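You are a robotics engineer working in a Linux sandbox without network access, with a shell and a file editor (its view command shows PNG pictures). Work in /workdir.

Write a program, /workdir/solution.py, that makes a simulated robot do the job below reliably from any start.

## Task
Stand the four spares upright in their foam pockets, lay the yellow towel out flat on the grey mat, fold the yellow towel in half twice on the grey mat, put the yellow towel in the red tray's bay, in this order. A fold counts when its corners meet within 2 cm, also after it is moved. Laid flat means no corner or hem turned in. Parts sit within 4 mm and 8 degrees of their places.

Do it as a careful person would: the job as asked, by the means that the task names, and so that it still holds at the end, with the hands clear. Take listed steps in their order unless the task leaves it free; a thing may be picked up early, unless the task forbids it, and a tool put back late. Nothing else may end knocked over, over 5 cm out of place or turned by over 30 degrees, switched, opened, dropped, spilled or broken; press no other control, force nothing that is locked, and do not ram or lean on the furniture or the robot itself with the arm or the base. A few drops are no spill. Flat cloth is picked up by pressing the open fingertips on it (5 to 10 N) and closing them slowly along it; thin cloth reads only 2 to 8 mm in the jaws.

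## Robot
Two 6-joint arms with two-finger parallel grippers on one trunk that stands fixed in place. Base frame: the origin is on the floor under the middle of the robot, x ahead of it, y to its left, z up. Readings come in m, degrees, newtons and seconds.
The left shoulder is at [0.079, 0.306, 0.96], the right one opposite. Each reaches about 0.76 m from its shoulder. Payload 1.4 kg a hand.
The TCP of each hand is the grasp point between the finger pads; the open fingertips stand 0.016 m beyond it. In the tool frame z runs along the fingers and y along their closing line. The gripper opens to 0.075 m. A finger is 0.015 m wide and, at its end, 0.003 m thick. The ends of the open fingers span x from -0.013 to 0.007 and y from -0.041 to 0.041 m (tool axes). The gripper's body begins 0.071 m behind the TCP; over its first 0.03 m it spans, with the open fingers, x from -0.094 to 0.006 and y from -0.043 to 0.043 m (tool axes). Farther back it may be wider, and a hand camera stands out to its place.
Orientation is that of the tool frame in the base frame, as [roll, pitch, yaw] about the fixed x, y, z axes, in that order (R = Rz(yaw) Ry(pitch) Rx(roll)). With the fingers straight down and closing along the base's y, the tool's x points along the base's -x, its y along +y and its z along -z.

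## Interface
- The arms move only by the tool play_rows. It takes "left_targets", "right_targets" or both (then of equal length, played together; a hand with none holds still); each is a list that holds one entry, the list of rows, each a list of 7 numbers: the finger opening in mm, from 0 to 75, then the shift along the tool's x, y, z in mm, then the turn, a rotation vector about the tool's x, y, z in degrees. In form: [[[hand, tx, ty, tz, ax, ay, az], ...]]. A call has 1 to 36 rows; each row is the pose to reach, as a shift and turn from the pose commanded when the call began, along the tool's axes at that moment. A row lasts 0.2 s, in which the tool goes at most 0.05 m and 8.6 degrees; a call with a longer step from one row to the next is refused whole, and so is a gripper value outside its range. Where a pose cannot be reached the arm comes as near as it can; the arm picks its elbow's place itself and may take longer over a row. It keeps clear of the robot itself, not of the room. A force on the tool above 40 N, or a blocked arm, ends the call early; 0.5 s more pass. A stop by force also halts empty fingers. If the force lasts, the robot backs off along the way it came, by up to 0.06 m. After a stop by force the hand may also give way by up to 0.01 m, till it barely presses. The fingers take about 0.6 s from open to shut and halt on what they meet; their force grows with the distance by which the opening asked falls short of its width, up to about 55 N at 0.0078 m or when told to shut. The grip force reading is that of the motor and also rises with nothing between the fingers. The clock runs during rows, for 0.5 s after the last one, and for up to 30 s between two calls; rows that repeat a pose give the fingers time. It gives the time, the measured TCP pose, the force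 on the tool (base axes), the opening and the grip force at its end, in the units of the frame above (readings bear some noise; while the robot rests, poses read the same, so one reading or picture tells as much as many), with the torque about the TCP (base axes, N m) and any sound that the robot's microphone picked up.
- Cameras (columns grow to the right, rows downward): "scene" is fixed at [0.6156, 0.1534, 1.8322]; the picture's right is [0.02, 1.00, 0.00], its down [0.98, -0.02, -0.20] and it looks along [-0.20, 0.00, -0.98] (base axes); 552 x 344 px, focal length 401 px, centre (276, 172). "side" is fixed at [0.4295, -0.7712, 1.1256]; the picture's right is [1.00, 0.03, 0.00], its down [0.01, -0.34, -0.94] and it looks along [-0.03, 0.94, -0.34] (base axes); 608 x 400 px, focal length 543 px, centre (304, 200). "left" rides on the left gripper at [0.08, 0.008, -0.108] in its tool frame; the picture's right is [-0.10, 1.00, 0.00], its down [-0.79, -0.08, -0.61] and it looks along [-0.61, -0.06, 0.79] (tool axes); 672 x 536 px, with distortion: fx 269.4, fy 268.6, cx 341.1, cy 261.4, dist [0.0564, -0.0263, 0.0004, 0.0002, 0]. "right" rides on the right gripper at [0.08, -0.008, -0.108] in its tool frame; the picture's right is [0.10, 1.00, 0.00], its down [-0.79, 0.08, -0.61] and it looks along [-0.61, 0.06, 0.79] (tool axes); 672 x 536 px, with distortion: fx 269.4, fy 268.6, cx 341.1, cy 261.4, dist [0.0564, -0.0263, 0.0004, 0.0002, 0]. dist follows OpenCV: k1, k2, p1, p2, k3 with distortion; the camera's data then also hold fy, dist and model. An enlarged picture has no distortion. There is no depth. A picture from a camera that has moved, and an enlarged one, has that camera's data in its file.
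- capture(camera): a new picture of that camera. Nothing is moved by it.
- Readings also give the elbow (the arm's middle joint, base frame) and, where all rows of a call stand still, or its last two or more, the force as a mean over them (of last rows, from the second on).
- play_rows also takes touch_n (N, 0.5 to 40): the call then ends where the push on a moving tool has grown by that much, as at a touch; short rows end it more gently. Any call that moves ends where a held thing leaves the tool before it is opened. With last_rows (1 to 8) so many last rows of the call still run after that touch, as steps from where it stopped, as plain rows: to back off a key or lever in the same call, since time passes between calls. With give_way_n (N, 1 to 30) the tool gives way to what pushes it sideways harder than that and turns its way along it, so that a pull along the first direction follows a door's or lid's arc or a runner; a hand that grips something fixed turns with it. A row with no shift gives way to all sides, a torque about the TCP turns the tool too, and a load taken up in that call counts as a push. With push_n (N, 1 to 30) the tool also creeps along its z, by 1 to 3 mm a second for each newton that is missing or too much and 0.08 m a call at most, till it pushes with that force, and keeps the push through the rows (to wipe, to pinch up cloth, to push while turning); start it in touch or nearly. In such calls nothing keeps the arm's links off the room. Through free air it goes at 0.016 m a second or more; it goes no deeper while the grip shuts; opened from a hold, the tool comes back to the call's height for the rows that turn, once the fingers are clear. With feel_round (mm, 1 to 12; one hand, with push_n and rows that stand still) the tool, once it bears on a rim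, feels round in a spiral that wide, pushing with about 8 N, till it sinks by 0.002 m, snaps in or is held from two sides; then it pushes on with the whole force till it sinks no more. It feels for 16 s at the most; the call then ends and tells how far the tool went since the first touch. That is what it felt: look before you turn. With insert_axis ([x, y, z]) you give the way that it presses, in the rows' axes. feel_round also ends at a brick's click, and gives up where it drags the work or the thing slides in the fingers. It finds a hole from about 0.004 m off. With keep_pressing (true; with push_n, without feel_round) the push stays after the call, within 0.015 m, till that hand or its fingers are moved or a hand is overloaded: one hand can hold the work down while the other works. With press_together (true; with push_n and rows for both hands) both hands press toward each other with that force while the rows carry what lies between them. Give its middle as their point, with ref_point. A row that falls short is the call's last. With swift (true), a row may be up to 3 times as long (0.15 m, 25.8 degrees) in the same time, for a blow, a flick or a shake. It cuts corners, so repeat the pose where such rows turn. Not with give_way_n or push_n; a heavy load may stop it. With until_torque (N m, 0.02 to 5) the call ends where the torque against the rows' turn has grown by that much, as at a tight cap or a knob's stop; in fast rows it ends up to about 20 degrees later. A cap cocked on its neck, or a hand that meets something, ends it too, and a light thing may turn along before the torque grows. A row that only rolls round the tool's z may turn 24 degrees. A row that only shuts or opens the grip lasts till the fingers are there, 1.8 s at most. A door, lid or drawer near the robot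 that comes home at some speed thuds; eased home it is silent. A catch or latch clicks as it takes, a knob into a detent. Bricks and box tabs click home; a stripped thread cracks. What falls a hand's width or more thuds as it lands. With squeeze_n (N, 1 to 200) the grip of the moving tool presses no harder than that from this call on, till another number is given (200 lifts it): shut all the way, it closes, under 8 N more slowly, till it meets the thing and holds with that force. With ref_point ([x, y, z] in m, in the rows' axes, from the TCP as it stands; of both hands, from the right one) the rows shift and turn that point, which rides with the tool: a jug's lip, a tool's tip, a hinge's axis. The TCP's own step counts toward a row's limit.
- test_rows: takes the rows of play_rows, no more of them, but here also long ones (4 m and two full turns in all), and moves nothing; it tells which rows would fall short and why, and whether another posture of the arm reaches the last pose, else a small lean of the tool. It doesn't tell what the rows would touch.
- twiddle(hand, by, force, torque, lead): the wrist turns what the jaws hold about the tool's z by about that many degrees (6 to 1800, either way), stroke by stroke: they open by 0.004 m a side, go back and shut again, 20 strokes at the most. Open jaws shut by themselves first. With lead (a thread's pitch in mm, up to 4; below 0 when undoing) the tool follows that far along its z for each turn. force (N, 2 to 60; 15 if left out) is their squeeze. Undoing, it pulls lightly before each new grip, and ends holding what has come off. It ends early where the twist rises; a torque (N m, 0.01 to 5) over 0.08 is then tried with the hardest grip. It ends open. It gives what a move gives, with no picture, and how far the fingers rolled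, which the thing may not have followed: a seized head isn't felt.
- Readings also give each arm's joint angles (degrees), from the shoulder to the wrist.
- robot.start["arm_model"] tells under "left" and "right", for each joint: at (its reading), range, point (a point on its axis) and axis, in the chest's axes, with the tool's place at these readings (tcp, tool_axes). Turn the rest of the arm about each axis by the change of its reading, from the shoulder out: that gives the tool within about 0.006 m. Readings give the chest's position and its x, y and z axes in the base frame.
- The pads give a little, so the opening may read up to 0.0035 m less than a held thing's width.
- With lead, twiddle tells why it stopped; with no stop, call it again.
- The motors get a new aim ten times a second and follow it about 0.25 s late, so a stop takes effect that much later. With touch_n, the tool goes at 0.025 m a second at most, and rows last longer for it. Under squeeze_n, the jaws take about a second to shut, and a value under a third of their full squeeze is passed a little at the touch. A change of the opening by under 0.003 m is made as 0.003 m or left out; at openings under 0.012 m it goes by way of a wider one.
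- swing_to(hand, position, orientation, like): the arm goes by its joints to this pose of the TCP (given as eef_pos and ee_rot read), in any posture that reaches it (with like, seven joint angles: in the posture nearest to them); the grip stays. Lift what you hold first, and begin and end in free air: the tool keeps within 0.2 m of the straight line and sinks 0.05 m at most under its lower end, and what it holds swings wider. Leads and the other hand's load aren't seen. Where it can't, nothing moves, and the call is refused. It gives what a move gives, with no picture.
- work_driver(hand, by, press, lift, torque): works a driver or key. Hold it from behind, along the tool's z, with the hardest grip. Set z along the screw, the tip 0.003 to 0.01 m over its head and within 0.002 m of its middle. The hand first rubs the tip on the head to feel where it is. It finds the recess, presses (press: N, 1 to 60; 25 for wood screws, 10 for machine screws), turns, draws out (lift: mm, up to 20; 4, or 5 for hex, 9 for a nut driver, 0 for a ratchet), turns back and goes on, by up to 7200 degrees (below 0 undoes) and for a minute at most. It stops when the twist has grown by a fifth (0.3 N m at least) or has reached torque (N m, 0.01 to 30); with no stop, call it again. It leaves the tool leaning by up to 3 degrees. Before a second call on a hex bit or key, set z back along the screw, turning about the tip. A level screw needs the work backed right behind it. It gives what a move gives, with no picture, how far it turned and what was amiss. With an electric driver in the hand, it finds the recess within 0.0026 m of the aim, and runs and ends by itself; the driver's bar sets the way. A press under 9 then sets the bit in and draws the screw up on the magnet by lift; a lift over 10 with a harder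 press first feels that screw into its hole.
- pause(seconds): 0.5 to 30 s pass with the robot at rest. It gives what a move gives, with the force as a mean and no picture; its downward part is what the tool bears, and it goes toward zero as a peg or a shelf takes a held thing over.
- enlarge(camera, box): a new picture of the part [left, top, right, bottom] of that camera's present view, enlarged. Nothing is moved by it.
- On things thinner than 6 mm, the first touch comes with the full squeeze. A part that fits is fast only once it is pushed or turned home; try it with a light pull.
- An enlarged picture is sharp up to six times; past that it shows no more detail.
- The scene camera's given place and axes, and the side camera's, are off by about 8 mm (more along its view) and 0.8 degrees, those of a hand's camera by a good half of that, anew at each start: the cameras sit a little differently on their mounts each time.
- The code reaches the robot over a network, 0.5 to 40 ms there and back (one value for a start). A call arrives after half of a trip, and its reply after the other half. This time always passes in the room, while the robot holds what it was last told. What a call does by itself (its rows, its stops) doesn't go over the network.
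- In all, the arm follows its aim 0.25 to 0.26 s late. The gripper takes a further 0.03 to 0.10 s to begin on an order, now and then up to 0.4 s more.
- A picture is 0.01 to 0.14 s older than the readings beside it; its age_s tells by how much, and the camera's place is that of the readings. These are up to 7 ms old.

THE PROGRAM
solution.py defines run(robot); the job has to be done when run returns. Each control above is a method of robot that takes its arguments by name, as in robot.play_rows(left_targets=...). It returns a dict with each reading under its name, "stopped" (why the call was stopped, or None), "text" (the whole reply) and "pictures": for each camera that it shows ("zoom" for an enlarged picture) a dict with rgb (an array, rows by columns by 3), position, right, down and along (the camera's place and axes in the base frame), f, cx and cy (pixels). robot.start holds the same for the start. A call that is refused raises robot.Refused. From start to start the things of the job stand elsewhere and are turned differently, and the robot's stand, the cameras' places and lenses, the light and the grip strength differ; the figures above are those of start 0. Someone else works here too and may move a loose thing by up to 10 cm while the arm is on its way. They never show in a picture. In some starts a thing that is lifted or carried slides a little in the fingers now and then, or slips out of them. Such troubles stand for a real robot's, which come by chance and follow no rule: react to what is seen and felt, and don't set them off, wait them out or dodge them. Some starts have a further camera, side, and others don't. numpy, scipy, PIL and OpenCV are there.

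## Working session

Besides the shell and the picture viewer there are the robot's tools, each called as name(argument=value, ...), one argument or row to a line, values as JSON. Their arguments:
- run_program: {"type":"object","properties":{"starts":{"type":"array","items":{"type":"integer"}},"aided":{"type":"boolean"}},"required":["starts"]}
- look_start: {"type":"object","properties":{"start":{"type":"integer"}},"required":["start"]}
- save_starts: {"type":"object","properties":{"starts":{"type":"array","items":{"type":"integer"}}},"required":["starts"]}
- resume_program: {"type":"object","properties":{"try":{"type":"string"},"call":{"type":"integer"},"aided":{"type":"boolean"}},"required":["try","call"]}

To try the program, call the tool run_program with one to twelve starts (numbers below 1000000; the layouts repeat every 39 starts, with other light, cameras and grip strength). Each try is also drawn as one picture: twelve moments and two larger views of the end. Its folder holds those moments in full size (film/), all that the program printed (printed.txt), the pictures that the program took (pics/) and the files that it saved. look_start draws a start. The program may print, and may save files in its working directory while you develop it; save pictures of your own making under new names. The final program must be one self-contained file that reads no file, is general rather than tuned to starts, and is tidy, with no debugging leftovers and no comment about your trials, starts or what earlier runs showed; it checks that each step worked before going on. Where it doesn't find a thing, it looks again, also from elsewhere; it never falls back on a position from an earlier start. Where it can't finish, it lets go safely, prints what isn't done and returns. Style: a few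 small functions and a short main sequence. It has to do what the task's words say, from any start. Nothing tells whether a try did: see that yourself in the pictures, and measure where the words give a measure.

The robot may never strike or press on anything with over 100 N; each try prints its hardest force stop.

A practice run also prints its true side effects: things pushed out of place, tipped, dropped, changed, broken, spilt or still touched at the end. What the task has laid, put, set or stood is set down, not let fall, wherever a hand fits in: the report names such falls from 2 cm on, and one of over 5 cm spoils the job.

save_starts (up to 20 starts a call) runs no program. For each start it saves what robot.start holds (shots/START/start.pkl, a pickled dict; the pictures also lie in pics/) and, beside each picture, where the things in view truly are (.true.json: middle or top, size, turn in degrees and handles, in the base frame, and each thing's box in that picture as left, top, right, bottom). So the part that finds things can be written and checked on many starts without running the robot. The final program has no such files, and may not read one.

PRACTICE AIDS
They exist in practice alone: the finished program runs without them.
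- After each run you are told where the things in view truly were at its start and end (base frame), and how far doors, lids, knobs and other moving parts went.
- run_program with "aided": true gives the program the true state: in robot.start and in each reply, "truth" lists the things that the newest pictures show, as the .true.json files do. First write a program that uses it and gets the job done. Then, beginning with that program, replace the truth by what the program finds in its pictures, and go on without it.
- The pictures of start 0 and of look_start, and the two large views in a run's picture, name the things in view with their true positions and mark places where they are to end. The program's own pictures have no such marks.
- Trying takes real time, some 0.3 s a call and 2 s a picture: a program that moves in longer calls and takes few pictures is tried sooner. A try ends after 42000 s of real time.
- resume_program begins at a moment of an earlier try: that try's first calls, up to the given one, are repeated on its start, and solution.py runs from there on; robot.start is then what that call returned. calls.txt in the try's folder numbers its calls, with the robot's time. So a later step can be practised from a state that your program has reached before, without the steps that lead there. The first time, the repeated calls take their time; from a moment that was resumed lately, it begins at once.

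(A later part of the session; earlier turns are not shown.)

run_program(
  starts=[26,31,14,12,0,2,1,13,32,36,28,27],
  aided=true,
)

```text
start 26: the program ran to its end; ended at 354 s after 185 calls; force stops 0; side effects: none; picture: runs/034_start26/film.png
truly, at the start (base frame, m): small solder reel middle [0.664, 0.303, 0.758], turned 149.0 degrees; flux jar middle [0.417, 0.224, 0.761], turned -170.0 degrees; crimp box middle [0.503, 0.277, 0.76], turned -132.0 degrees; white run capacitor middle [0.489, 0.175, 0.75], turned 172.0 degrees; yellow towel middle [0.476, -0.029, 0.758], its own corners [[0.492, 0.058, 0.738], [0.549, -0.035, 0.739], [0.512, -0.179, 0.738], [0.528, 0.034, 0.765]], 26% lying open; grey mat top [0.54, -0.015, 0.735], turned -90.0 degrees; red tray's bay top [0.557, -0.345, 0.739], turned -90.0 degrees; red call-out tray middle [0.515, -0.345, 0.75], turned -90.0 degrees; narrow spares board middle [0.492, 0.277, 0.739], turned -92.0 degrees
truly, at the end (base frame, m): small solder reel middle [0.664, 0.303, 0.758], turned 149.0 degrees; flux jar middle [0.416, 0.225, 0.761], turned -170.0 degrees; crimp box middle [0.503, 0.277, 0.76], turned -132.0 degrees; white run capacitor middle [0.458, 0.17, 0.75], turned 150.0 degrees; yellow towel middle [0.477, 0.016, 0.74], its own corners [[0.613, 0.2, 0.746], [0.373, 0.207, 0.738], [0.334, -0.166, 0.738], [0.61, -0.172, 0.743]], 97% lying open; grey mat top [0.54, -0.015, 0.735], turned -90.0 degrees; red tray's bay top [0.557, -0.345, 0.739], turned -90.0 degrees; red call-out tray middle [0.515, -0.345, 0.75], turned -90.0 degrees; narrow spares board middle [0.492, 0.277, 0.739], turned -92.0 degrees

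start 31: the program ran to its end; ended at 392 s after 209 calls; force stops 0; side effects: none; picture: runs/034_start31/film.png
truly, at the start (base frame, m): small solder reel middle [0.45, 0.262, 0.761], turned 128.0 degrees; flux jar middle [0.672, 0.267, 0.757], turned 1.0 degrees; crimp box middle [0.583, 0.257, 0.76], turned 144.0 degrees; white run capacitor middle [0.413, 0.196, 0.772], turned 50.0 degrees; yellow towel middle [0.476, -0.029, 0.758], its own corners [[0.492, 0.058, 0.738], [0.549, -0.035, 0.739], [0.512, -0.179, 0.738], [0.528, 0.034, 0.765]], 26% lying open; grey mat top [0.54, -0.015, 0.735], turned -90.0 degrees; red tray's bay top [0.557, -0.345, 0.739], turned -90.0 degrees; narrow spares board middle [0.493, 0.243, 0.739], turned -97.0 degrees; red call-out tray middle [0.515, -0.345, 0.75], turned -90.0 degrees
truly, at the end (base frame, m): small solder reel middle [0.45, 0.262, 0.761], turned 128.0 degrees; flux jar middle [0.672, 0.267, 0.757], turned 1.0 degrees; crimp box middle [0.583, 0.257, 0.76], turned 144.0 degrees; white run capacitor middle [0.415, 0.197, 0.772], turned 53.0 degrees; yellow towel middle [0.546, 0.004, 0.748], its own corners [[0.509, 0.174, 0.755], [0.502, 0.157, 0.738], [0.588, -0.173, 0.766], [0.586, -0.179, 0.772]], 42% lying open; grey mat top [0.54, -0.015, 0.735], turned -90.0 degrees; red tray's bay top [0.557, -0.345, 0.739], turned -90.0 degrees; red call-out tray middle [0.515, -0.345, 0.75], turned -90.0 degrees; narrow spares board middle [0.493, 0.243, 0.739], turned -97.0 degrees
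Trying again: a move was stopped

start 14: the program ran to its end; ended at 387 s after 211 calls; force stops 0; side effects: none; picture: runs/034_start14/film.png
truly, at the start (base frame, m): small solder reel middle [0.343, 0.455, 0.761], turned 37.0 degrees; flux jar middle [0.229, 0.564, 0.761], turned 179.0 degrees; crimp box middle [0.297, 0.59, 0.758], turned -174.0 degrees; white run capacitor middle [0.459, 0.476, 0.772], turned -3.0 degrees; yellow towel middle [0.326, 0.221, 0.758], its own corners [[0.342, 0.308, 0.738], [0.399, 0.215, 0.739], [0.362, 0.071, 0.738], [0.378, 0.284, 0.765]], 26% lying open; grey mat top [0.39, 0.235, 0.735], turned -90.0 degrees; red tray's bay top [0.407, -0.095, 0.739], turned -90.0 degrees; red call-out tray middle [0.365, -0.095, 0.75], turned -90.0 degrees; narrow spares board middle [0.369, 0.518, 0.739], turned -88.0 degrees
truly, at the end (base frame, m): small solder reel middle [0.343, 0.455, 0.761], turned 37.0 degrees; flux jar middle [0.229, 0.564, 0.761], turned 179.0 degrees; crimp box middle [0.297, 0.591, 0.758], turned -174.0 degrees; white run capacitor middle [0.451, 0.465, 0.759], turned 66.0 degrees; yellow towel middle [0.517, 0.247, 0.748], its own corners [[0.512, 0.405, 0.738], [0.513, 0.337, 0.737], [0.41, 0.071, 0.754], [0.545, 0.066, 0.744]], 39% lying open; grey mat top [0.39, 0.235, 0.735], turned -90.0 degrees; red tray's bay top [0.407, -0.095, 0.739], turned -90.0 degrees; red call-out tray middle [0.365, -0.095, 0.75], turned -90.0 degrees; insulating tape middle [0.6, -0.49, 0.969], turned 0.0 degrees; narrow spares board middle [0.369, 0.518, 0.739], turned -88.0 degrees

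start 12: the program ran to its end; ended at 360 s after 206 calls; force stops 0; side effects: none; picture: runs/034_start12/film.png
truly, at the start (base frame, m): small solder reel middle [0.329, 0.34, 0.757], turned 164.0 degrees; flux jar middle [0.217, 0.479, 0.761], turned 115.0 degrees; crimp box middle [0.342, 0.489, 0.758], turned 3.0 degrees; white run capacitor middle [0.292, 0.424, 0.772], turned -178.0 degrees; yellow towel middle [0.326, 0.121, 0.758], its own corners [[0.342, 0.208, 0.738], [0.399, 0.115, 0.739], [0.362, -0.029, 0.738], [0.378, 0.184, 0.765]], 26% lying open; grey mat top [0.39, 0.135, 0.735], turned -90.0 degrees; red tray's bay top [0.407, -0.195, 0.739], turned -90.0 degrees; narrow spares board middle [0.363, 0.417, 0.739], turned -91.0 degrees; red call-out tray middle [0.365, -0.195, 0.75], turned -90.0 degrees; blue t-shirt middle [0.526, 0.617, 0.781], its own corners (two of the hem, then the upper outer ends) [[0.569, 0.715, 0.737], [0.55, 0.683, 0.736], [0.486, 0.714, 0.766], [0.5, 0.713, 0.739]], the middle of its top edge [0.505, 0.558, 0.814], 12% lying open
truly, at the end (base frame, m): small solder reel middle [0.329, 0.34, 0.757], turned 164.0 degrees; flux jar middle [0.217, 0.479, 0.761], turned 115.0 degrees; crimp box middle [0.342, 0.489, 0.758], turned 3.0 degrees; white run capacitor middle [0.292, 0.424, 0.772], turned -178.0 degrees; yellow towel middle [0.396, 0.257, 0.748], its own corners [[0.46, 0.342, 0.752], [0.471, 0.329, 0.751], [0.462, 0.343, 0.738], [0.458, 0.348, 0.743]], 26% lying open; grey mat top [0.39, 0.135, 0.735], turned -90.0 degrees; red tray's bay top [0.407, -0.195, 0.739], turned -90.0 degrees; red call-out tray middle [0.365, -0.195, 0.75], turned -90.0 degrees; narrow spares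 board middle [0.363, 0.417, 0.739], turned -91.0 degrees; insulating tape middle [0.6, -0.59, 0.969], turned 0.0 degrees
Trying again: a move was stopped

start 0: the program ran to its end; ended at 379 s after 219 calls; force stops 0; side effects: none; picture: runs/034_start0/film.png
truly, at the start (base frame, m): small solder reel middle [0.343, 0.429, 0.761], turned 60.0 degrees; flux jar middle [0.615, 0.39, 0.757], turned 69.0 degrees; crimp box middle [0.456, 0.547, 0.757], turned -122.0 degrees; white run capacitor middle [0.383, 0.524, 0.772], turned 54.0 degrees; yellow towel middle [0.476, 0.171, 0.758], its own corners [[0.492, 0.258, 0.738], [0.549, 0.165, 0.739], [0.512, 0.021, 0.738], [0.528, 0.234, 0.765]], 26% lying open; grey mat top [0.54, 0.185, 0.735], turned -90.0 degrees; red tray's bay top [0.557, -0.145, 0.739], turned -90.0 degrees; narrow spares board middle [0.495, 0.47, 0.739], turned -90.0 degrees; red call-out tray middle [0.515, -0.145, 0.75], turned -90.0 degrees
truly, at the end (base frame, m): small solder reel middle [0.345, 0.432, 0.761], turned 60.0 degrees; flux jar middle [0.648, 0.385, 0.756], turned 63.0 degrees; crimp box middle [0.457, 0.549, 0.757], turned -119.0 degrees; white run capacitor middle [0.385, 0.527, 0.772], turned 54.0 degrees; yellow towel middle [0.568, -0.156, 0.752], its own corners [[0.465, -0.22, 0.748], [0.465, -0.216, 0.742], [0.523, -0.204, 0.766], [0.478, -0.203, 0.753]], 29% lying open; grey mat top [0.54, 0.185, 0.735], turned -90.0 degrees; red tray's bay top [0.557, -0.145, 0.739], turned -90.0 degrees; red call-out tray middle [0.515, -0.145, 0.75], turned -90.0 degrees

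start 2: the program ran to its end; ended at 396 s after 213 calls; force stops 0; side effects: none; picture: runs/034_start2/film.png
truly, at the start (base frame, m): small solder reel middle [0.307, 0.483, 0.761], turned 177.0 degrees; flux jar middle [0.338, 0.59, 0.757], turned -53.0 degrees; crimp box middle [0.485, 0.467, 0.76], turned 26.0 degrees; white run capacitor middle [0.479, 0.536, 0.772], turned -145.0 degrees; yellow towel middle [0.426, 0.221, 0.758], its own corners [[0.442, 0.308, 0.738], [0.499, 0.215, 0.739], [0.462, 0.071, 0.738], [0.478, 0.284, 0.765]], 26% lying open; grey mat top [0.49, 0.235, 0.735], turned -90.0 degrees; red tray's bay top [0.507, -0.095, 0.739], turned -90.0 degrees; red call-out tray middle [0.465, -0.095, 0.75], turned -90.0 degrees; narrow spares board middle [0.454, 0.516, 0.739], turned -87.0 degrees
truly, at the end (base frame, m): small solder reel middle [0.307, 0.485, 0.761], turned 177.0 degrees; flux jar middle [0.338, 0.592, 0.757], turned -52.0 degrees; crimp box middle [0.495, 0.479, 0.76], turned 35.0 degrees; white run capacitor middle [0.482, 0.557, 0.772], turned -148.0 degrees; yellow towel middle [0.528, 0.221, 0.747], its own corners [[0.579, 0.42, 0.742], [0.486, 0.351, 0.738], [0.624, 0.117, 0.78], [0.614, 0.057, 0.759]], 51% lying open; grey mat top [0.49, 0.235, 0.735], turned -90.0 degrees; red tray's bay top [0.507, -0.095, 0.739], turned -90.0 degrees; red call-out tray middle [0.465, -0.095, 0.75], turned -90.0 degrees; narrow spares board middle [0.454, 0.518, 0.739], turned -87.0 degrees

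start 1: the program ran to its end; ended at 350 s after 199 calls; force stops 0; side effects: none; picture: runs/034_start1/film.png
truly, at the start (base frame, m): small solder reel middle [0.298, 0.396, 0.761], turned -142.0 degrees; flux jar middle [0.591, 0.357, 0.757], turned -177.0 degrees; crimp box middle [0.485, 0.395, 0.76], turned -100.0 degrees; white run capacitor middle [0.586, 0.46, 0.772], turned -178.0 degrees; yellow towel middle [0.426, 0.121, 0.758], its own corners [[0.442, 0.208, 0.738], [0.499, 0.115, 0.739], [0.462, -0.029, 0.738], [0.478, 0.184, 0.765]], 26% lying open; grey mat top [0.49, 0.135, 0.735], turned -90.0 degrees; red tray's bay top [0.507, -0.195, 0.739], turned -90.0 degrees; red call-out tray middle [0.465, -0.195, 0.75], turned -90.0 degrees; narrow spares board middle [0.445, 0.432, 0.739], turned -88.0 degrees
truly, at the end (base frame, m): small solder reel middle [0.298, 0.396, 0.761], turned -142.0 degrees; flux jar middle [0.603, 0.355, 0.757], turned 179.0 degrees; crimp box middle [0.485, 0.4, 0.76], turned -100.0 degrees; white run capacitor middle [0.586, 0.46, 0.772], turned -178.0 degrees; yellow towel middle [0.508, 0.163, 0.745], its own corners [[0.501, -0.014, 0.738], [0.526, -0.009, 0.738], [0.488, 0.353, 0.738], [0.467, 0.348, 0.742]], 42% lying open; grey mat top [0.49, 0.135, 0.735], turned -90.0 degrees; red tray's bay top [0.507, -0.195, 0.739], turned -90.0 degrees; red call-out tray middle [0.465, -0.195, 0.75], turned -90.0 degrees; narrow spares board middle [0.445, 0.432, 0.739], turned -88.0 degrees

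start 13: the program ran to its end; ended at 339 s after 199 calls; force stops 0; side effects: none; picture: runs/034_start13/film.png
truly, at the start (base frame, m): small solder reel middle [0.363, 0.382, 0.761], turned 0.0 degrees; flux jar middle [0.354, 0.32, 0.761], turned 161.0 degrees; crimp box middle [0.597, 0.293, 0.757], turned -68.0 degrees; white run capacitor middle [0.476, 0.473, 0.75], turned 4.0 degrees; yellow towel middle [0.476, 0.071, 0.758], its own corners [[0.492, 0.158, 0.738], [0.549, 0.065, 0.739], [0.512, -0.079, 0.738], [0.528, 0.134, 0.765]], 26% lying open; grey mat top [0.54, 0.085, 0.735], turned -90.0 degrees; red tray's bay top [0.557, -0.245, 0.739], turned -90.0 degrees; red call-out tray middle [0.515, -0.245, 0.75], turned -90.0 degrees; narrow spares board middle [0.502, 0.365, 0.739], turned -87.0 degrees
truly, at the end (base frame, m): small solder reel middle [0.363, 0.382, 0.761], turned 0.0 degrees; flux jar middle [0.354, 0.32, 0.761], turned 161.0 degrees; crimp box middle [0.642, 0.292, 0.751], turned -83.0 degrees; white run capacitor middle [0.476, 0.473, 0.75], turned 4.0 degrees; yellow towel middle [0.487, 0.087, 0.738], its own corners [[0.65, -0.075, 0.739], [0.386, -0.111, 0.744], [0.332, 0.262, 0.738], [0.608, 0.274, 0.742]], 97% lying open; grey mat top [0.54, 0.085, 0.735], turned -90.0 degrees; red tray's bay top [0.557, -0.245, 0.739], turned -90.0 degrees; red call-out tray middle [0.515, -0.245, 0.75], turned -90.0 degrees

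start 32: the program ran to its end; ended at 265 s after 177 calls; force stops 0; side effects: none; picture: runs/034_start32/film.png
truly, at the start (base frame, m): small solder reel middle [0.434, 0.364, 0.761], turned -75.0 degrees; flux jar middle [0.353, 0.341, 0.757], turned -172.0 degrees; crimp box middle [0.421, 0.522, 0.749], turned 75.0 degrees; white run capacitor middle [0.451, 0.423, 0.772], turned 179.0 degrees; yellow towel middle [0.426, 0.121, 0.758], its own corners [[0.442, 0.208, 0.738], [0.499, 0.115, 0.739], [0.462, -0.029, 0.738], [0.478, 0.184, 0.765]], 26% lying open; grey mat top [0.49, 0.135, 0.735], turned -90.0 degrees; red tray's bay top [0.507, -0.195, 0.739], turned -90.0 degrees; narrow spares board middle [0.445, 0.42, 0.739], turned -90.0 degrees; red call-out tray middle [0.465, -0.195, 0.75], turned -90.0 degrees; blue t-shirt middle [0.626, 0.617, 0.781], its own corners (two of the hem, then the upper outer ends) [[0.669, 0.715, 0.737], [0.65, 0.683, 0.736], [0.586, 0.714, 0.766], [0.6, 0.713, 0.739]], the middle of its top edge [0.605, 0.558, 0.814], 12% lying open
truly, at the end (base frame, m): small solder reel middle [0.329, -0.111, 0.758], turned 168.0 degrees; flux jar middle [0.33, -0.164, 0.758], turned 11.0 degrees; crimp box middle [0.33, -0.224, 0.757], turned 90.0 degrees; white run capacitor middle [0.33, -0.277, 0.769], turned 84.0 degrees; yellow towel middle [0.426, 0.121, 0.757], its own corners [[0.442, 0.208, 0.738], [0.499, 0.115, 0.739], [0.462, -0.029, 0.738], [0.478, 0.184, 0.765]], 26% lying open; grey mat top [0.49, 0.135, 0.735], turned -90.0 degrees; red tray's bay top [0.508, -0.195, 0.739], turned -90.0 degrees; red call-out tray middle [0.466, -0.195, 0.75], turned -90.0 degrees; narrow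 spares board middle [0.445, 0.42, 0.739], turned -90.0 degrees

start 36: the program ran to its end; ended at 248 s after 163 calls; force stops 0; side effects: none; picture: runs/034_start36/film.png
truly, at the start (base frame, m): small solder reel middle [0.565, 0.355, 0.758], turned -27.0 degrees; flux jar middle [0.401, 0.475, 0.761], turned 28.0 degrees; crimp box middle [0.475, 0.37, 0.76], turned 173.0 degrees; white run capacitor middle [0.338, 0.429, 0.772], turned -3.0 degrees; yellow towel middle [0.426, 0.121, 0.758], its own corners [[0.442, 0.208, 0.738], [0.499, 0.115, 0.739], [0.462, -0.029, 0.738], [0.478, 0.184, 0.765]], 26% lying open; grey mat top [0.49, 0.135, 0.735], turned -90.0 degrees; red tray's bay top [0.507, -0.195, 0.739], turned -90.0 degrees; red call-out tray middle [0.465, -0.195, 0.75], turned -90.0 degrees; narrow spares board middle [0.443, 0.429, 0.739], turned -90.0 degrees; blue t-shirt middle [0.626, 0.617, 0.781], its own corners (two of the hem, then the upper outer ends) [[0.669, 0.715, 0.737], [0.65, 0.683, 0.736], [0.586, 0.714, 0.766], [0.6, 0.713, 0.739]], the middle of its top edge [0.605, 0.558, 0.814], 12% lying open
truly, at the end (base frame, m): small solder reel middle [0.329, -0.111, 0.758], turned -154.0 degrees; flux jar middle [0.331, -0.166, 0.758], turned 38.0 degrees; crimp box middle [0.331, -0.223, 0.757], turned 91.0 degrees; white run capacitor middle [0.33, -0.278, 0.769], turned -96.0 degrees; yellow towel middle [0.426, 0.121, 0.757], its own corners [[0.442, 0.208, 0.738], [0.499, 0.115, 0.739], [0.462, -0.029, 0.738], [0.479, 0.184, 0.765]], 26% lying open; grey mat top [0.49, 0.135, 0.735], turned -90.0 degrees; red tray's bay top [0.507, -0.195, 0.739], turned -90.0 degrees; red call-out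 tray middle [0.465, -0.195, 0.75], turned -90.0 degrees; narrow spares board middle [0.443, 0.429, 0.739], turned -90.0 degrees

start 28: the program ran to its end; ended at 281 s after 179 calls; force stops 0; side effects: none; picture: runs/034_start28/film.png
truly, at the start (base frame, m): small solder reel middle [0.384, 0.409, 0.761], turned 156.0 degrees; flux jar middle [0.63, 0.489, 0.761], turned 169.0 degrees; crimp box middle [0.644, 0.396, 0.76], turned -66.0 degrees; white run capacitor middle [0.45, 0.402, 0.772], turned 43.0 degrees; yellow towel middle [0.476, 0.171, 0.758], its own corners [[0.492, 0.258, 0.738], [0.549, 0.165, 0.739], [0.512, 0.021, 0.738], [0.528, 0.234, 0.765]], 26% lying open; grey mat top [0.54, 0.185, 0.735], turned -90.0 degrees; red tray's bay top [0.557, -0.145, 0.739], turned -90.0 degrees; red call-out tray middle [0.515, -0.145, 0.75], turned -90.0 degrees; narrow spares board middle [0.531, 0.442, 0.739], turned -92.0 degrees
truly, at the end (base frame, m): small solder reel middle [0.38, -0.061, 0.758], turned 83.0 degrees; flux jar middle [0.38, -0.116, 0.758], turned 51.0 degrees; crimp box middle [0.381, -0.174, 0.757], turned -90.0 degrees; white run capacitor middle [0.379, -0.228, 0.769], turned -33.0 degrees; yellow towel middle [0.476, 0.171, 0.758], its own corners [[0.492, 0.258, 0.738], [0.549, 0.165, 0.739], [0.512, 0.021, 0.738], [0.528, 0.234, 0.765]], 26% lying open; grey mat top [0.54, 0.185, 0.735], turned -90.0 degrees; red tray's bay top [0.557, -0.145, 0.739], turned -90.0 degrees; red call-out tray middle [0.515, -0.145, 0.75], turned -90.0 degrees
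Trying again: a move was stopped

start 27: the program ran to its end; ended at 272 s after 177 calls; force stops 0; side effects: none; picture: runs/034_start27/film.png
truly, at the start (base frame, m): small solder reel middle [0.504, 0.381, 0.761], turned 163.0 degrees; flux jar middle [0.403, 0.479, 0.761], turned 34.0 degrees; crimp box middle [0.601, 0.396, 0.76], turned 161.0 degrees; white run capacitor middle [0.386, 0.362, 0.772], turned -9.0 degrees; yellow towel middle [0.426, 0.121, 0.758], its own corners [[0.442, 0.208, 0.738], [0.499, 0.115, 0.739], [0.462, -0.029, 0.738], [0.478, 0.184, 0.765]], 26% lying open; grey mat top [0.49, 0.135, 0.735], turned -90.0 degrees; red tray's bay top [0.507, -0.195, 0.739], turned -90.0 degrees; red call-out tray middle [0.465, -0.195, 0.75], turned -90.0 degrees; narrow spares board middle [0.446, 0.416, 0.739], turned -92.0 degrees; blue t-shirt middle [0.626, 0.617, 0.781], its own corners (two of the hem, then the upper outer ends) [[0.669, 0.715, 0.737], [0.65, 0.683, 0.736], [0.586, 0.714, 0.766], [0.6, 0.713, 0.739]], the middle of its top edge [0.605, 0.558, 0.814], 12% lying open
truly, at the end (base frame, m): small solder reel middle [0.334, -0.113, 0.758], turned 17.0 degrees; flux jar middle [0.333, -0.167, 0.758], turned -66.0 degrees; crimp box middle [0.332, -0.225, 0.757], turned 90.0 degrees; white run capacitor middle [0.334, -0.278, 0.769], turned -109.0 degrees; yellow towel middle [0.426, 0.121, 0.757], its own corners [[0.442, 0.208, 0.738], [0.499, 0.115, 0.739], [0.462, -0.029, 0.738], [0.479, 0.184, 0.765]], 26% lying open; grey mat top [0.49, 0.135, 0.735], turned -90.0 degrees; red tray's bay top [0.51, -0.196, 0.739], turned -90.0 degrees; red call-out tray middle [0.468, -0.196,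 0.75], turned -90.0 degrees; narrow spares board middle [0.446, 0.416, 0.739], turned -92.0 degrees
Trying again: a move was stopped
```

```bash
cd /workdir; python dev/t46.py 034; for s in 26 31 14 12 0 2 1 13; do echo == $s; grep -E "WALL|STEP|TROUBLE|flat\?|stretch|hems|STOP|SHORT|DONE|OVER|trail|SPREAD" runs/034_start$s/log.txt | cut -c1-190; done
```

```text
034_start0 246.8 fold1 B-A [5. 6.] C-D [3. 6.] yaw -3
     closed C-D [11.  5.] {'left': ([-154, -133, 6], 0.0059)} D [ -99. -161.    7.]
     fold_a placed  B,C,D [[5, 6], [19, 4], [8, -2]]             z [ 3 13 19 34] spread 19 A moved [-1.  4.]
     fold_a let go  B,C,D [[5, 6], [18, 3], [12, -2]]            z [ 3 11 14 20] spread 18 A moved [-0.  5.]
     fold_a end     B,C,D [[5, 6], [18, 3], [12, -2]]            z [ 3 11 14 20] spread 18 A moved [-0.  5.]
     turn_b end     B,C,D [[4, 5], [19, 2], [15, -4]]            z [ 3 10 14 20] spread 19 
     stow   closed  B,C,D [[1, 8], [14, 10], [9, 9]]             z [13 31 38 43] spread 17 
     stow   placed  B,C,D [[-5, 25], [-9, 30], [-2, 35]]         z [36 46 47 49] spread 35 
     stow   end     B,C,D [[1, 45], [-16, 58], [-12, 58]]        z [31 18 13  7] spread 60 
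034_start1 160.2 fold1 B-A [-3.  8.] C-D [-8.  5.] yaw 0
     closed C-D [16. 14.] {'left': ([-98, -124, 10], 0.0046)} D [ -67. -156.   11.]
     fold_a placed  B,C,D [[-3, 5], [-15, 12], [-18, -15]]       z [ 5 11 39 53] spread 27 A moved [-1.  1.]
     fold_a let go  B,C,D [[-2, 5], [-12, 26], [-10, 2]]         z [ 3  9 15 32] spread 29 A moved [-1.  1.]
     fold_a end     B,C,D [[-2, 5], [-12, 26], [-10, 2]]         z [ 3  9 15 32] spread 29 A moved [-1.  1.]
034_start12 250.6 fold1 B-A [-1.  7.] C-D [-6. -0.] yaw -3
     closed C-D [-2.  2.] {'left': ([-13, -134, 7], 0.0051)} D [  43. -158.   16.]
     fold_a placed  B,C,D [[-3, 6], [1, 2], [5, -10]]            z [ 3 11 18 18] spread 18 A moved [-0.  4.]
     fold_a let go  B,C,D [[-3, 5], [2, 1], [10, -14]]           z [ 3 11 15 17] spread 22 A moved [-0.  6.]
     fold_a end     B,C,D [[-3, 5], [2, 1], [10, -14]]           z [ 3 11 15 17] spread 22 A moved [-0.  6.]
034_start13 159.5 fold1 B-A [-3.  5.] C-D [-3.  1.] yaw -2
     closed C-D [3. 5.] {'left': ([-136, -139, 9], 0.0042)} D [ -91. -172.    3.]
     fold_a placed  B,C,D [[-2, 4], [-14, 5], [-11, -14]]        z [ 7 12 15 41] spread 21 A moved [2. 1.]
     fold_a let go  B,C,D [[-2, 5], [-8, 5], [-11, -12]]         z [ 5 11 21 35] spread 19 A moved [2. 3.]
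     fold_a end     B,C,D [[-2, 5], [-8, 5], [-11, -12]]         z [ 5 11 21 35] spread 19 A moved [2. 3.]
034_start14 171.3 fold1 B-A [3. 7.] C-D [-1.  6.] yaw -2
     closed C-D [12.  6.] {'left': ([-23, -138, 11], 0.0041)} D [  22. -167.    5.]
     fold_a placed  B,C,D [[2, 6], [11, -1], [4, -8]]            z [ 3 11 22 27] spread 14 A moved [-0.  4.]
     fold_a let go  B,C,D [[3, 7], [12, 2], [8, -8]]             z [ 3  9 15 23] spread 16 A moved [-2.  5.]
     fold_a end     B,C,D [[3, 7], [12, 2], [8, -8]]             z [ 3  9 15 23] spread 16 A moved [-2.  5.]
     turn_b end     B,C,D [[2, 6], [13, 2], [11, -6]]            z [ 3  9 14 20] spread 15 
     stow   closed  B,C,D [[0, -1], [13, 2], [10, 1]]            z [ 7 23 31 36] spread 13 
     stow   placed  B,C,D [[1, 114], [-9, 118], [1, 124]]        z [13 35 36 38] spread 124 
     stow   end     B,C,D [[3, 121], [-16, 129], [-7, 138]]      z [12 21 13  7] spread 138 
034_start2 178.8 fold1 B-A [0. 7.] C-D [-2.  5.] yaw 1
     closed C-D [-11. -10.] {'left': ([-98, -135, 6], 0.0043)} D [ -38. -135.   10.]
     fold_a placed  B,C,D [[0, 5], [-5, 7], [0, -23]]            z [ 3 12 37 41] spread 30 A moved [1. 4.]
     fold_a let go  B,C,D [[0, 5], [-4, 17], [0, -4]]            z [ 3 12 17 34] spread 21 A moved [1. 4.]
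     fold_a end     B,C,D [[0, 5], [-4, 17], [0, -4]]            z [ 3 12 17 34] spread 21 A moved [1. 4.]
034_start31 201.2 fold1 B-A [-5. -0.] C-D [-9.  3.] yaw -3
== 26
WALL Thu Dec 31 14:19:14 2026 26 0.7
flat? [0.1566 0.2466] 20.7 0.238 0.1092 [1.4, 1.5, 1.6, 1.7] [ 0.5103 -0.0451  0.738 ]
STEP spread_towel 16.6
trail 0.46 0.365 0.8
stretch 0.475 0.471 [np.float64(0.0), np.float64(98.0)]
hems [0.5482 0.246  0.7928] [(0.92, [0.41, -0.037])]
hems [ 0.5487 -0.2146  0.7938] [(0.53, [0.396, 0.072])]
hems [0.5499 0.2496 0.7932] [(0.92, [0.411, -0.024])]
stretch 0.359 0.343 [np.float64(0.0), np.float64(180.0)]
flat? [0.2776 0.3763] 1.3 0.968 0.0218 [0.5, 0.6, 0.6, 1.2] [0.4983 0.0071 0.738 ]
STEP spread_towel 122.8
stretch 0.385 0.358 [np.float64(0.0), np.float64(180.0)]
flat? [0.277  0.3816] 4.1 0.961 0.0193 [0.5, 0.7, 0.9, 1.5] [0.4919 0.0074 0.738 ]
STEP spread_towel 161.0
stretch 0.373 0.348 [np.float64(0.0), np.float64(180.0)]
flat? [0.2769 0.3754] 1.9 0.956 0.0253 [0.6, 0.6, 0.7, 1.2] [0.4997 0.0098 0.738 ]
STEP spread_towel 203.4
stretch 0.381 0.358 [np.float64(0.0), np.float64(180.0)]
flat? [0.2796 0.3745] 3.8 0.966 0.021 [0.6, 0.6, 0.9, 0.9] [0.4916 0.0056 0.738 ]
STEP spread_towel 241.3
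stretch 0.351 0.34 [np.float64(0.0), np.float64(180.0)]
flat? [0.2777 0.3743] 0.6 0.967 0.0274 [0.4, 0.6, 0.8, 0.8] [0.4972 0.0121 0.738 ]
STEP spread_towel 277.2
stretch 0.378 0.353 [np.float64(0.0), np.float64(180.0)]
flat? [0.2779 0.3753] 2.8 0.961 0.0189 [0.5, 0.6, 0.8, 0.9] [0.4912 0.0073 0.738 ]
STEP spread_towel 315.4
stretch 0.377 0.353 [np.float64(0.0), np.float64(180.0)]
flat? [0.2797 0.3736] -1.4 0.959 0.0345 [0.6, 0.7, 0.7, 0.7] [0.4887 0.0234 0.738 ]
OVER 353.6
== 31
WALL Thu Dec 31 14:19:13 2026 31 0.9
flat? [0.1574 0.2463] 21.2 0.236 0.1073 [1.3, 1.5, 1.9, 2.5] [ 0.4929 -0.0489  0.738 ]
STEP spread_towel 17.3
trail 0.46 0.341 0.8
stretch 0.47 0.463 [np.float64(0.0), np.float64(93.0)]
hems [0.5284 0.2302 0.7925] [(0.84, [0.36, -0.063])]
hems [ 0.5271 -0.2256  0.794 ] [(0.31, [0.375, 0.061])]
hems [0.5287 0.2339 0.7926] [(0.91, [0.36, -0.059])]
stretch 0.385 0.359 [np.float64(0.0), np.float64(180.0)]
flat? [0.2744 0.3812] 0.7 0.99 0.0142 [0.8, 0.8, 0.9, 1.8] [ 0.4717 -0.0089  0.738 ]
STEP spread_towel 125.5
stretch 0.38 0.353 [np.float64(0.0), np.float64(180.0)]
flat? [0.2796 0.3783] 3.8 0.994 0.0137 [0.8, 0.8, 1.0, 1.8] [ 0.4694 -0.0015  0.738 ]
STEP spread_towel 163.4
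stretch 0.375 0.351 [np.float64(0.0), np.float64(180.0)]
flat? [0.2785 0.3764] 0.8 1.0 0.0119 [0.7, 0.8, 1.0, 1.2] [ 0.478 -0.002  0.738]
STEP fold_away 201.2
flat? [0.1408 0.3802] -3.2 0.496 0.0127 [0.6, 1.0, 1.1, 1.1] [0.3956 0.0029 0.738 ]
SPREAD fold_away 42 [5, 10] {}
STEP spread_towel 235.4
STOP 247.4 stopped in row 8 (left hand): the held thing left the tool; the commanded pose is now the measured one []
TROUBLE 251.8 a move was stopped
flat? [0.1396 0.3766] -2.7 0.492 0.0142 [0.7, 0.9, 1.1, 1.2] [0.3947 0.0011 0.738 ]
STEP spread_towel 257.2
trail 0.46 0.251 1.0
trail 0.37 0.36 1.0
stretch 0.399 0.385 [np.float64(180.0), np.float64(97.0)]
trail 0.46 0.276 2.1
TROUBLE the hand did not get to the towel's hem
stretch 0.374 0.36 [np.float64(104.0), np.float64(-104.0)]
flat? [0.1408 0.3741] 1.8 0.399 0.0301 [0.9, 1.1, 1.6, 1.7] [0.537  0.0096 0.738 ]
OVER 392.1
== 14
WALL Thu Dec 31 14:18:25 2026 14 0.7
flat? [0.1546 0.2515] 18.2 0.24 0.1032 [1.5, 1.8, 2.2, 3.1] [0.3532 0.2    0.738 ]
STEP spread_towel 18.3
trail 0.46 0.301 0.8
stretch 0.466 0.461 [np.float64(87.0), np.float64(180.0)]
hems [0.5024 0.0265 0.7969] [(0.96, [0.353, 0.312])]
hems [0.5109 0.4775 0.8039] [(0.41, [0.344, 0.213])]
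hems [0.5024 0.0223 0.7959] [(0.98, [0.351, 0.304])]
stretch 0.348 0.336 [np.float64(180.0), np.float64(180.0)]
flat? [0.2805 0.3787] -1.8 0.988 0.0146 [0.6, 0.7, 1.0, 1.0] [0.436  0.2568 0.738 ]
STEP spread_towel 131.7
stretch 0.372 0.356 [np.float64(0.0), np.float64(180.0)]
flat? [0.2805 0.3815] 0.6 1.003 0.0104 [0.6, 0.8, 1.1, 1.3] [0.4315 0.2518 0.738 ]
STEP fold_away 171.3
SPREAD fold_away 39 [6, 8] {}
STEP fold_across 209.9
SPREAD fold_across 44 [8, 10, 11, 11, 12, 16] {}
STEP turn_bundle 240.5
SPREAD turn_bundle 47 [6, 8, 12, 13, 13, 15] {}
STEP stow 258.8
SPREAD stow 52 [13, 20, 21, 121, 130, 138] {}
STEP spread_towel 303.9
trail 0.46 0.242 1.2
trail 0.37 0.327 1.6
stretch 0.387 0.367 [np.float64(105.0), np.float64(108.0)]
flat? [0.1784 0.3993] -21.6 0.377 0.1542 [1.7, 2.3, 2.4, 2.5] [0.5512 0.2342 0.738 ]
OVER 387.3
== 12
WALL Thu Dec 31 14:19:10 2026 12 0.9
flat? [0.1604 0.2437] 21.0 0.238 0.1463 [1.2, 1.5, 1.7, 1.8] [0.3378 0.1008 0.738 ]
STEP spread_towel 16.4
trail 0.46 0.294 1.0
stretch 0.475 0.464 [np.float64(77.0), np.float64(0.0)]
hems [ 0.4975 -0.0721  0.7945] [(0.88, [0.385, 0.216])]
hems [0.5017 0.3838 0.7926] [(0.4, [0.333, 0.098])]
hems [ 0.4992 -0.076   0.7941] [(0.78, [0.386, 0.196])]
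stretch 0.362 0.346 [np.float64(0.0), np.float64(0.0)]
flat? [0.2809 0.3728] -1.0 0.965 0.0259 [1.0, 1.2, 1.2, 2.0] [0.4367 0.1508 0.738 ]
STEP spread_towel 135.8
stretch 0.355 0.33 [np.float64(0.0), np.float64(180.0)]
flat? [0.2776 0.3807] 3.2 0.994 0.0185 [0.6, 0.9, 1.3, 2.4] [0.4367 0.1539 0.738 ]
STEP spread_towel 174.1
stretch 0.352 0.338 [np.float64(0.0), np.float64(180.0)]
flat? [0.2795 0.3766] 4.1 0.993 0.0325 [0.8, 0.8, 1.6, 2.7] [0.4422 0.1478 0.738 ]
STEP spread_towel 211.1
stretch 0.353 0.331 [np.float64(0.0), np.float64(180.0)]
flat? [0.2777 0.3818] 3.4 1.006 0.012 [0.6, 0.7, 1.0, 1.2] [0.4393 0.1339 0.738 ]
STEP fold_away 250.6
SPREAD fold_away 49 [6, 7] {}
STEP fold_across 287.6
flat? [0.1459 0.1941] -4.0 0.252 0.0389 [0.6, 0.9, 2.0, 3.2] [0.3876 0.2573 0.738 ]
SPREAD fold_across 54 [2, 6, 6, 17, 17, 22] {}
STEP spread_towel 319.4
STOP 335.1 stopped in row 10 (left hand): the held thing left the tool; the commanded pose is now the measured one []
TROUBLE 354.6 a move was stopped
flat? [0.1463 0.1928] -4.6 0.251 0.1262 [0.8, 1.0, 2.2, 3.1] [0.39   0.2587 0.738 ]
OVER 360.4
== 0
WALL Thu Dec 31 14:18:25 2026 0 0.9
flat? [0.158  0.2453] 21.1 0.238 0.1083 [1.0, 1.6, 1.9, 2.3] [0.4801 0.155  0.738 ]
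STEP spread_towel 17.4
trail 0.46 0.302 1.4
stretch 0.478 0.464 [np.float64(92.0), np.float64(180.0)]
hems [ 0.5193 -0.0122  0.7965] [(0.94, [0.366, 0.268])]
hems [0.5227 0.4398 0.7938] [(0.35, [0.372, 0.14])]
hems [ 0.5198 -0.0173  0.7964] [(0.95, [0.368, 0.253])]
stretch 0.359 0.333 [np.float64(180.0), np.float64(180.0)]
flat? [0.2792 0.3765] 1.4 0.936 0.0222 [0.6, 0.6, 1.8, 2.0] [0.477  0.2159 0.738 ]
STEP spread_towel 121.7
stretch 0.366 0.351 [np.float64(0.0), np.float64(180.0)]
flat? [0.2818 0.3771] -3.5 0.99 0.0154 [0.8, 0.9, 1.0, 1.3] [0.4605 0.2199 0.738 ]
STEP spread_towel 162.1
stretch 0.367 0.351 [np.float64(0.0), np.float64(180.0)]
flat? [0.28  0.376] 2.7 0.984 0.0295 [0.6, 0.9, 1.4, 2.7] [0.459  0.2063 0.738 ]
STEP spread_towel 206.8
stretch 0.342 0.328 [np.float64(0.0), np.float64(180.0)]
flat? [0.2804 0.3786] -3.1 0.994 0.0126 [0.5, 0.6, 0.7, 0.8] [0.463  0.2103 0.738 ]
STEP fold_away 246.8
SPREAD fold_away 47 [7, 8] {}
STEP fold_across 284.1
SPREAD fold_across 52 [8, 8, 11, 12, 14, 18] {}
STEP turn_bundle 314.5
SPREAD turn_bundle 55 [6, 7, 14, 15, 16, 19] {}
STEP stow 333.8
OVER 378.4
== 2
WALL Thu Dec 31 14:18:25 2026 2 0.7
flat? [0.1569 0.2467] 20.0 0.237 0.1107 [1.3, 1.3, 1.7, 2.0] [0.4392 0.1833 0.738 ]
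STEP spread_towel 18.5
trail 0.46 0.311 1.4
stretch 0.441 0.429 [np.float64(93.0), np.float64(108.0)]
trail 0.46 0.311 1.4
stretch 0.471 0.453 [np.float64(0.0), np.float64(96.0)]
hems [0.5025 0.4517 0.7951] [(0.71, [0.34, 0.173])]
hems [0.504  0.0125 0.7999] [(0.72, [0.408, 0.337])]
hems [0.508  0.0088 0.7991] [(0.98, [0.41, 0.313])]
stretch 0.376 0.353 [np.float64(180.0), np.float64(85.0)]
flat? [0.2794 0.3784] -0.4 0.994 0.0119 [0.4, 0.7, 0.8, 0.8] [0.4332 0.234  0.738 ]
STEP fold_away 178.8
SPREAD fold_away 37 [5, 7] {}
STEP fold_across 215.5
flat? [0.1403 0.2023] -0.9 0.265 0.0098 [0.6, 1.0, 1.1, 1.3] [0.3765 0.3505 0.738 ]
SPREAD fold_across 42 [4, 5, 9, 13, 17, 21] {}
STEP spread_towel 246.0
trail 0.46 0.296 2.1
STOP 292.0 stopped in row 6 (right hand): the held thing left the tool; the commanded pose is now the measured one []
TROUBLE a move was stopped
stretch 0.413 0.389 [np.float64(90.0), np.float64(180.0)]
trail 0.46 0.188 0.6
trail 0.37 0.296 1.0
stretch 0.357 0.332 [np.float64(0.0), np.float64(105.0)]
flat? [0.1785 0.3703] 9.9 0.491 0.0569 [0.7, 0.9, 1.6, 2.4] [0.5157 0.2106 0.738 ]
OVER 396.2
== 1
WALL Thu Dec 31 14:18:25 2026 1 0.9
flat? [0.1596 0.2425] 23.1 0.23 0.1475 [1.2, 1.4, 1.5, 1.6] [0.4441 0.1012 0.738 ]
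STEP spread_towel 16.4
trail 0.46 0.322 1.3
stretch 0.471 0.454 [np.float64(180.0), np.float64(97.0)]
hems [0.5006 0.3825 0.795 ] [(0.87, [0.353, 0.125])]
hems [ 0.5    -0.0552  0.7959] [(0.49, [0.334, 0.229])]
hems [0.5019 0.3833 0.7954] [(0.94, [0.355, 0.127])]
stretch 0.346 0.323 [np.float64(180.0), np.float64(180.0)]
flat? [0.278  0.3842] 2.3 1.003 0.0171 [0.4, 0.6, 0.9, 1.1] [0.4413 0.1741 0.738 ]
STEP spread_towel 121.8
stretch 0.375 0.363 [np.float64(0.0), np.float64(180.0)]
flat? [0.2812 0.3797] 0.7 1.005 0.0122 [0.5, 0.7, 0.9, 1.1] [0.4283 0.1711 0.738 ]
STEP fold_away 160.2
SPREAD fold_away 39 [9, 9] {}
STEP fold_across 196.6
flat? [0.138  0.2056] -1.2 0.257 0.024 [0.8, 1.0, 1.3, 1.7] [0.3844 0.2708 0.738 ]
SPREAD fold_across 44 [5, 9, 10, 23, 24, 28] {}
STEP spread_towel 228.6
trail 0.46 0.224 1.5
trail 0.37 0.348 1.1
stretch 0.405 0.394 [np.float64(89.0), np.float64(75.0)]
trail 0.46 0.271 1.6
stretch 0.366 0.351 [np.float64(-67.0), np.float64(75.0)]
flat? [0.1268 0.3877] 2.3 0.403 0.0311 [1.1, 1.4, 1.8, 1.8] [0.507  0.1658 0.738 ]
OVER 350.4
== 13
WALL Thu Dec 31 14:18:25 2026 13 0.7
flat? [0.161  0.2435] 22.0 0.233 0.1153 [1.2, 1.4, 1.4, 1.4] [0.485  0.0384 0.738 ]
STEP spread_towel 16.1
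trail 0.46 0.292 1.9
stretch 0.453 0.438 [np.float64(0.0), np.float64(95.0)]
hems [0.5268 0.2969 0.7935] [(0.91, [0.384, 0.053])]
hems [ 0.5251 -0.1297  0.7946] [(0.48, [0.365, 0.155])]
hems [0.5271 0.297  0.7936] [(0.93, [0.384, 0.056])]
stretch 0.313 0.302 [np.float64(0.0), np.float64(180.0)]
flat? [0.2782 0.3748] -0.8 0.959 0.047 [0.7, 0.9, 1.0, 1.3] [0.4737 0.1018 0.738 ]
STEP spread_towel 119.5
stretch 0.377 0.352 [np.float64(0.0), np.float64(180.0)]
flat? [0.281  0.3782] 4.7 0.99 0.0134 [0.7, 0.9, 0.9, 1.1] [0.468  0.1002 0.738 ]
STEP fold_away 159.5
SPREAD fold_away 40 [3, 6] {}
STEP fold_across 195.8
flat? [0.1415 0.19  ] -9.4 0.252 0.0136 [0.8, 0.9, 1.4, 1.7] [0.3906 0.192  0.738 ]
SPREAD fold_across 45 [5, 6, 9, 16, 17, 19] {}
STEP spread_towel 228.2
trail 0.46 0.341 0.9
stretch 0.469 0.463 [np.float64(85.0), np.float64(100.0)]
hems [ 0.5249 -0.144   0.7937] [(0.82, [0.375, 0.14])]
hems [0.5234 0.3141 0.7936] [(0.36, [0.404, 0.015])]
hems [ 0.5256 -0.1473  0.7933] [(0.87, [0.375, 0.127])]
stretch 0.36 0.341 [np.float64(0.0), np.float64(78.0)]
flat? [0.2791 0.3781] 6.5 0.968 0.0201 [0.7, 0.7, 0.8, 0.9] [0.4778 0.0796 0.738 ]
OVER 338.7
```

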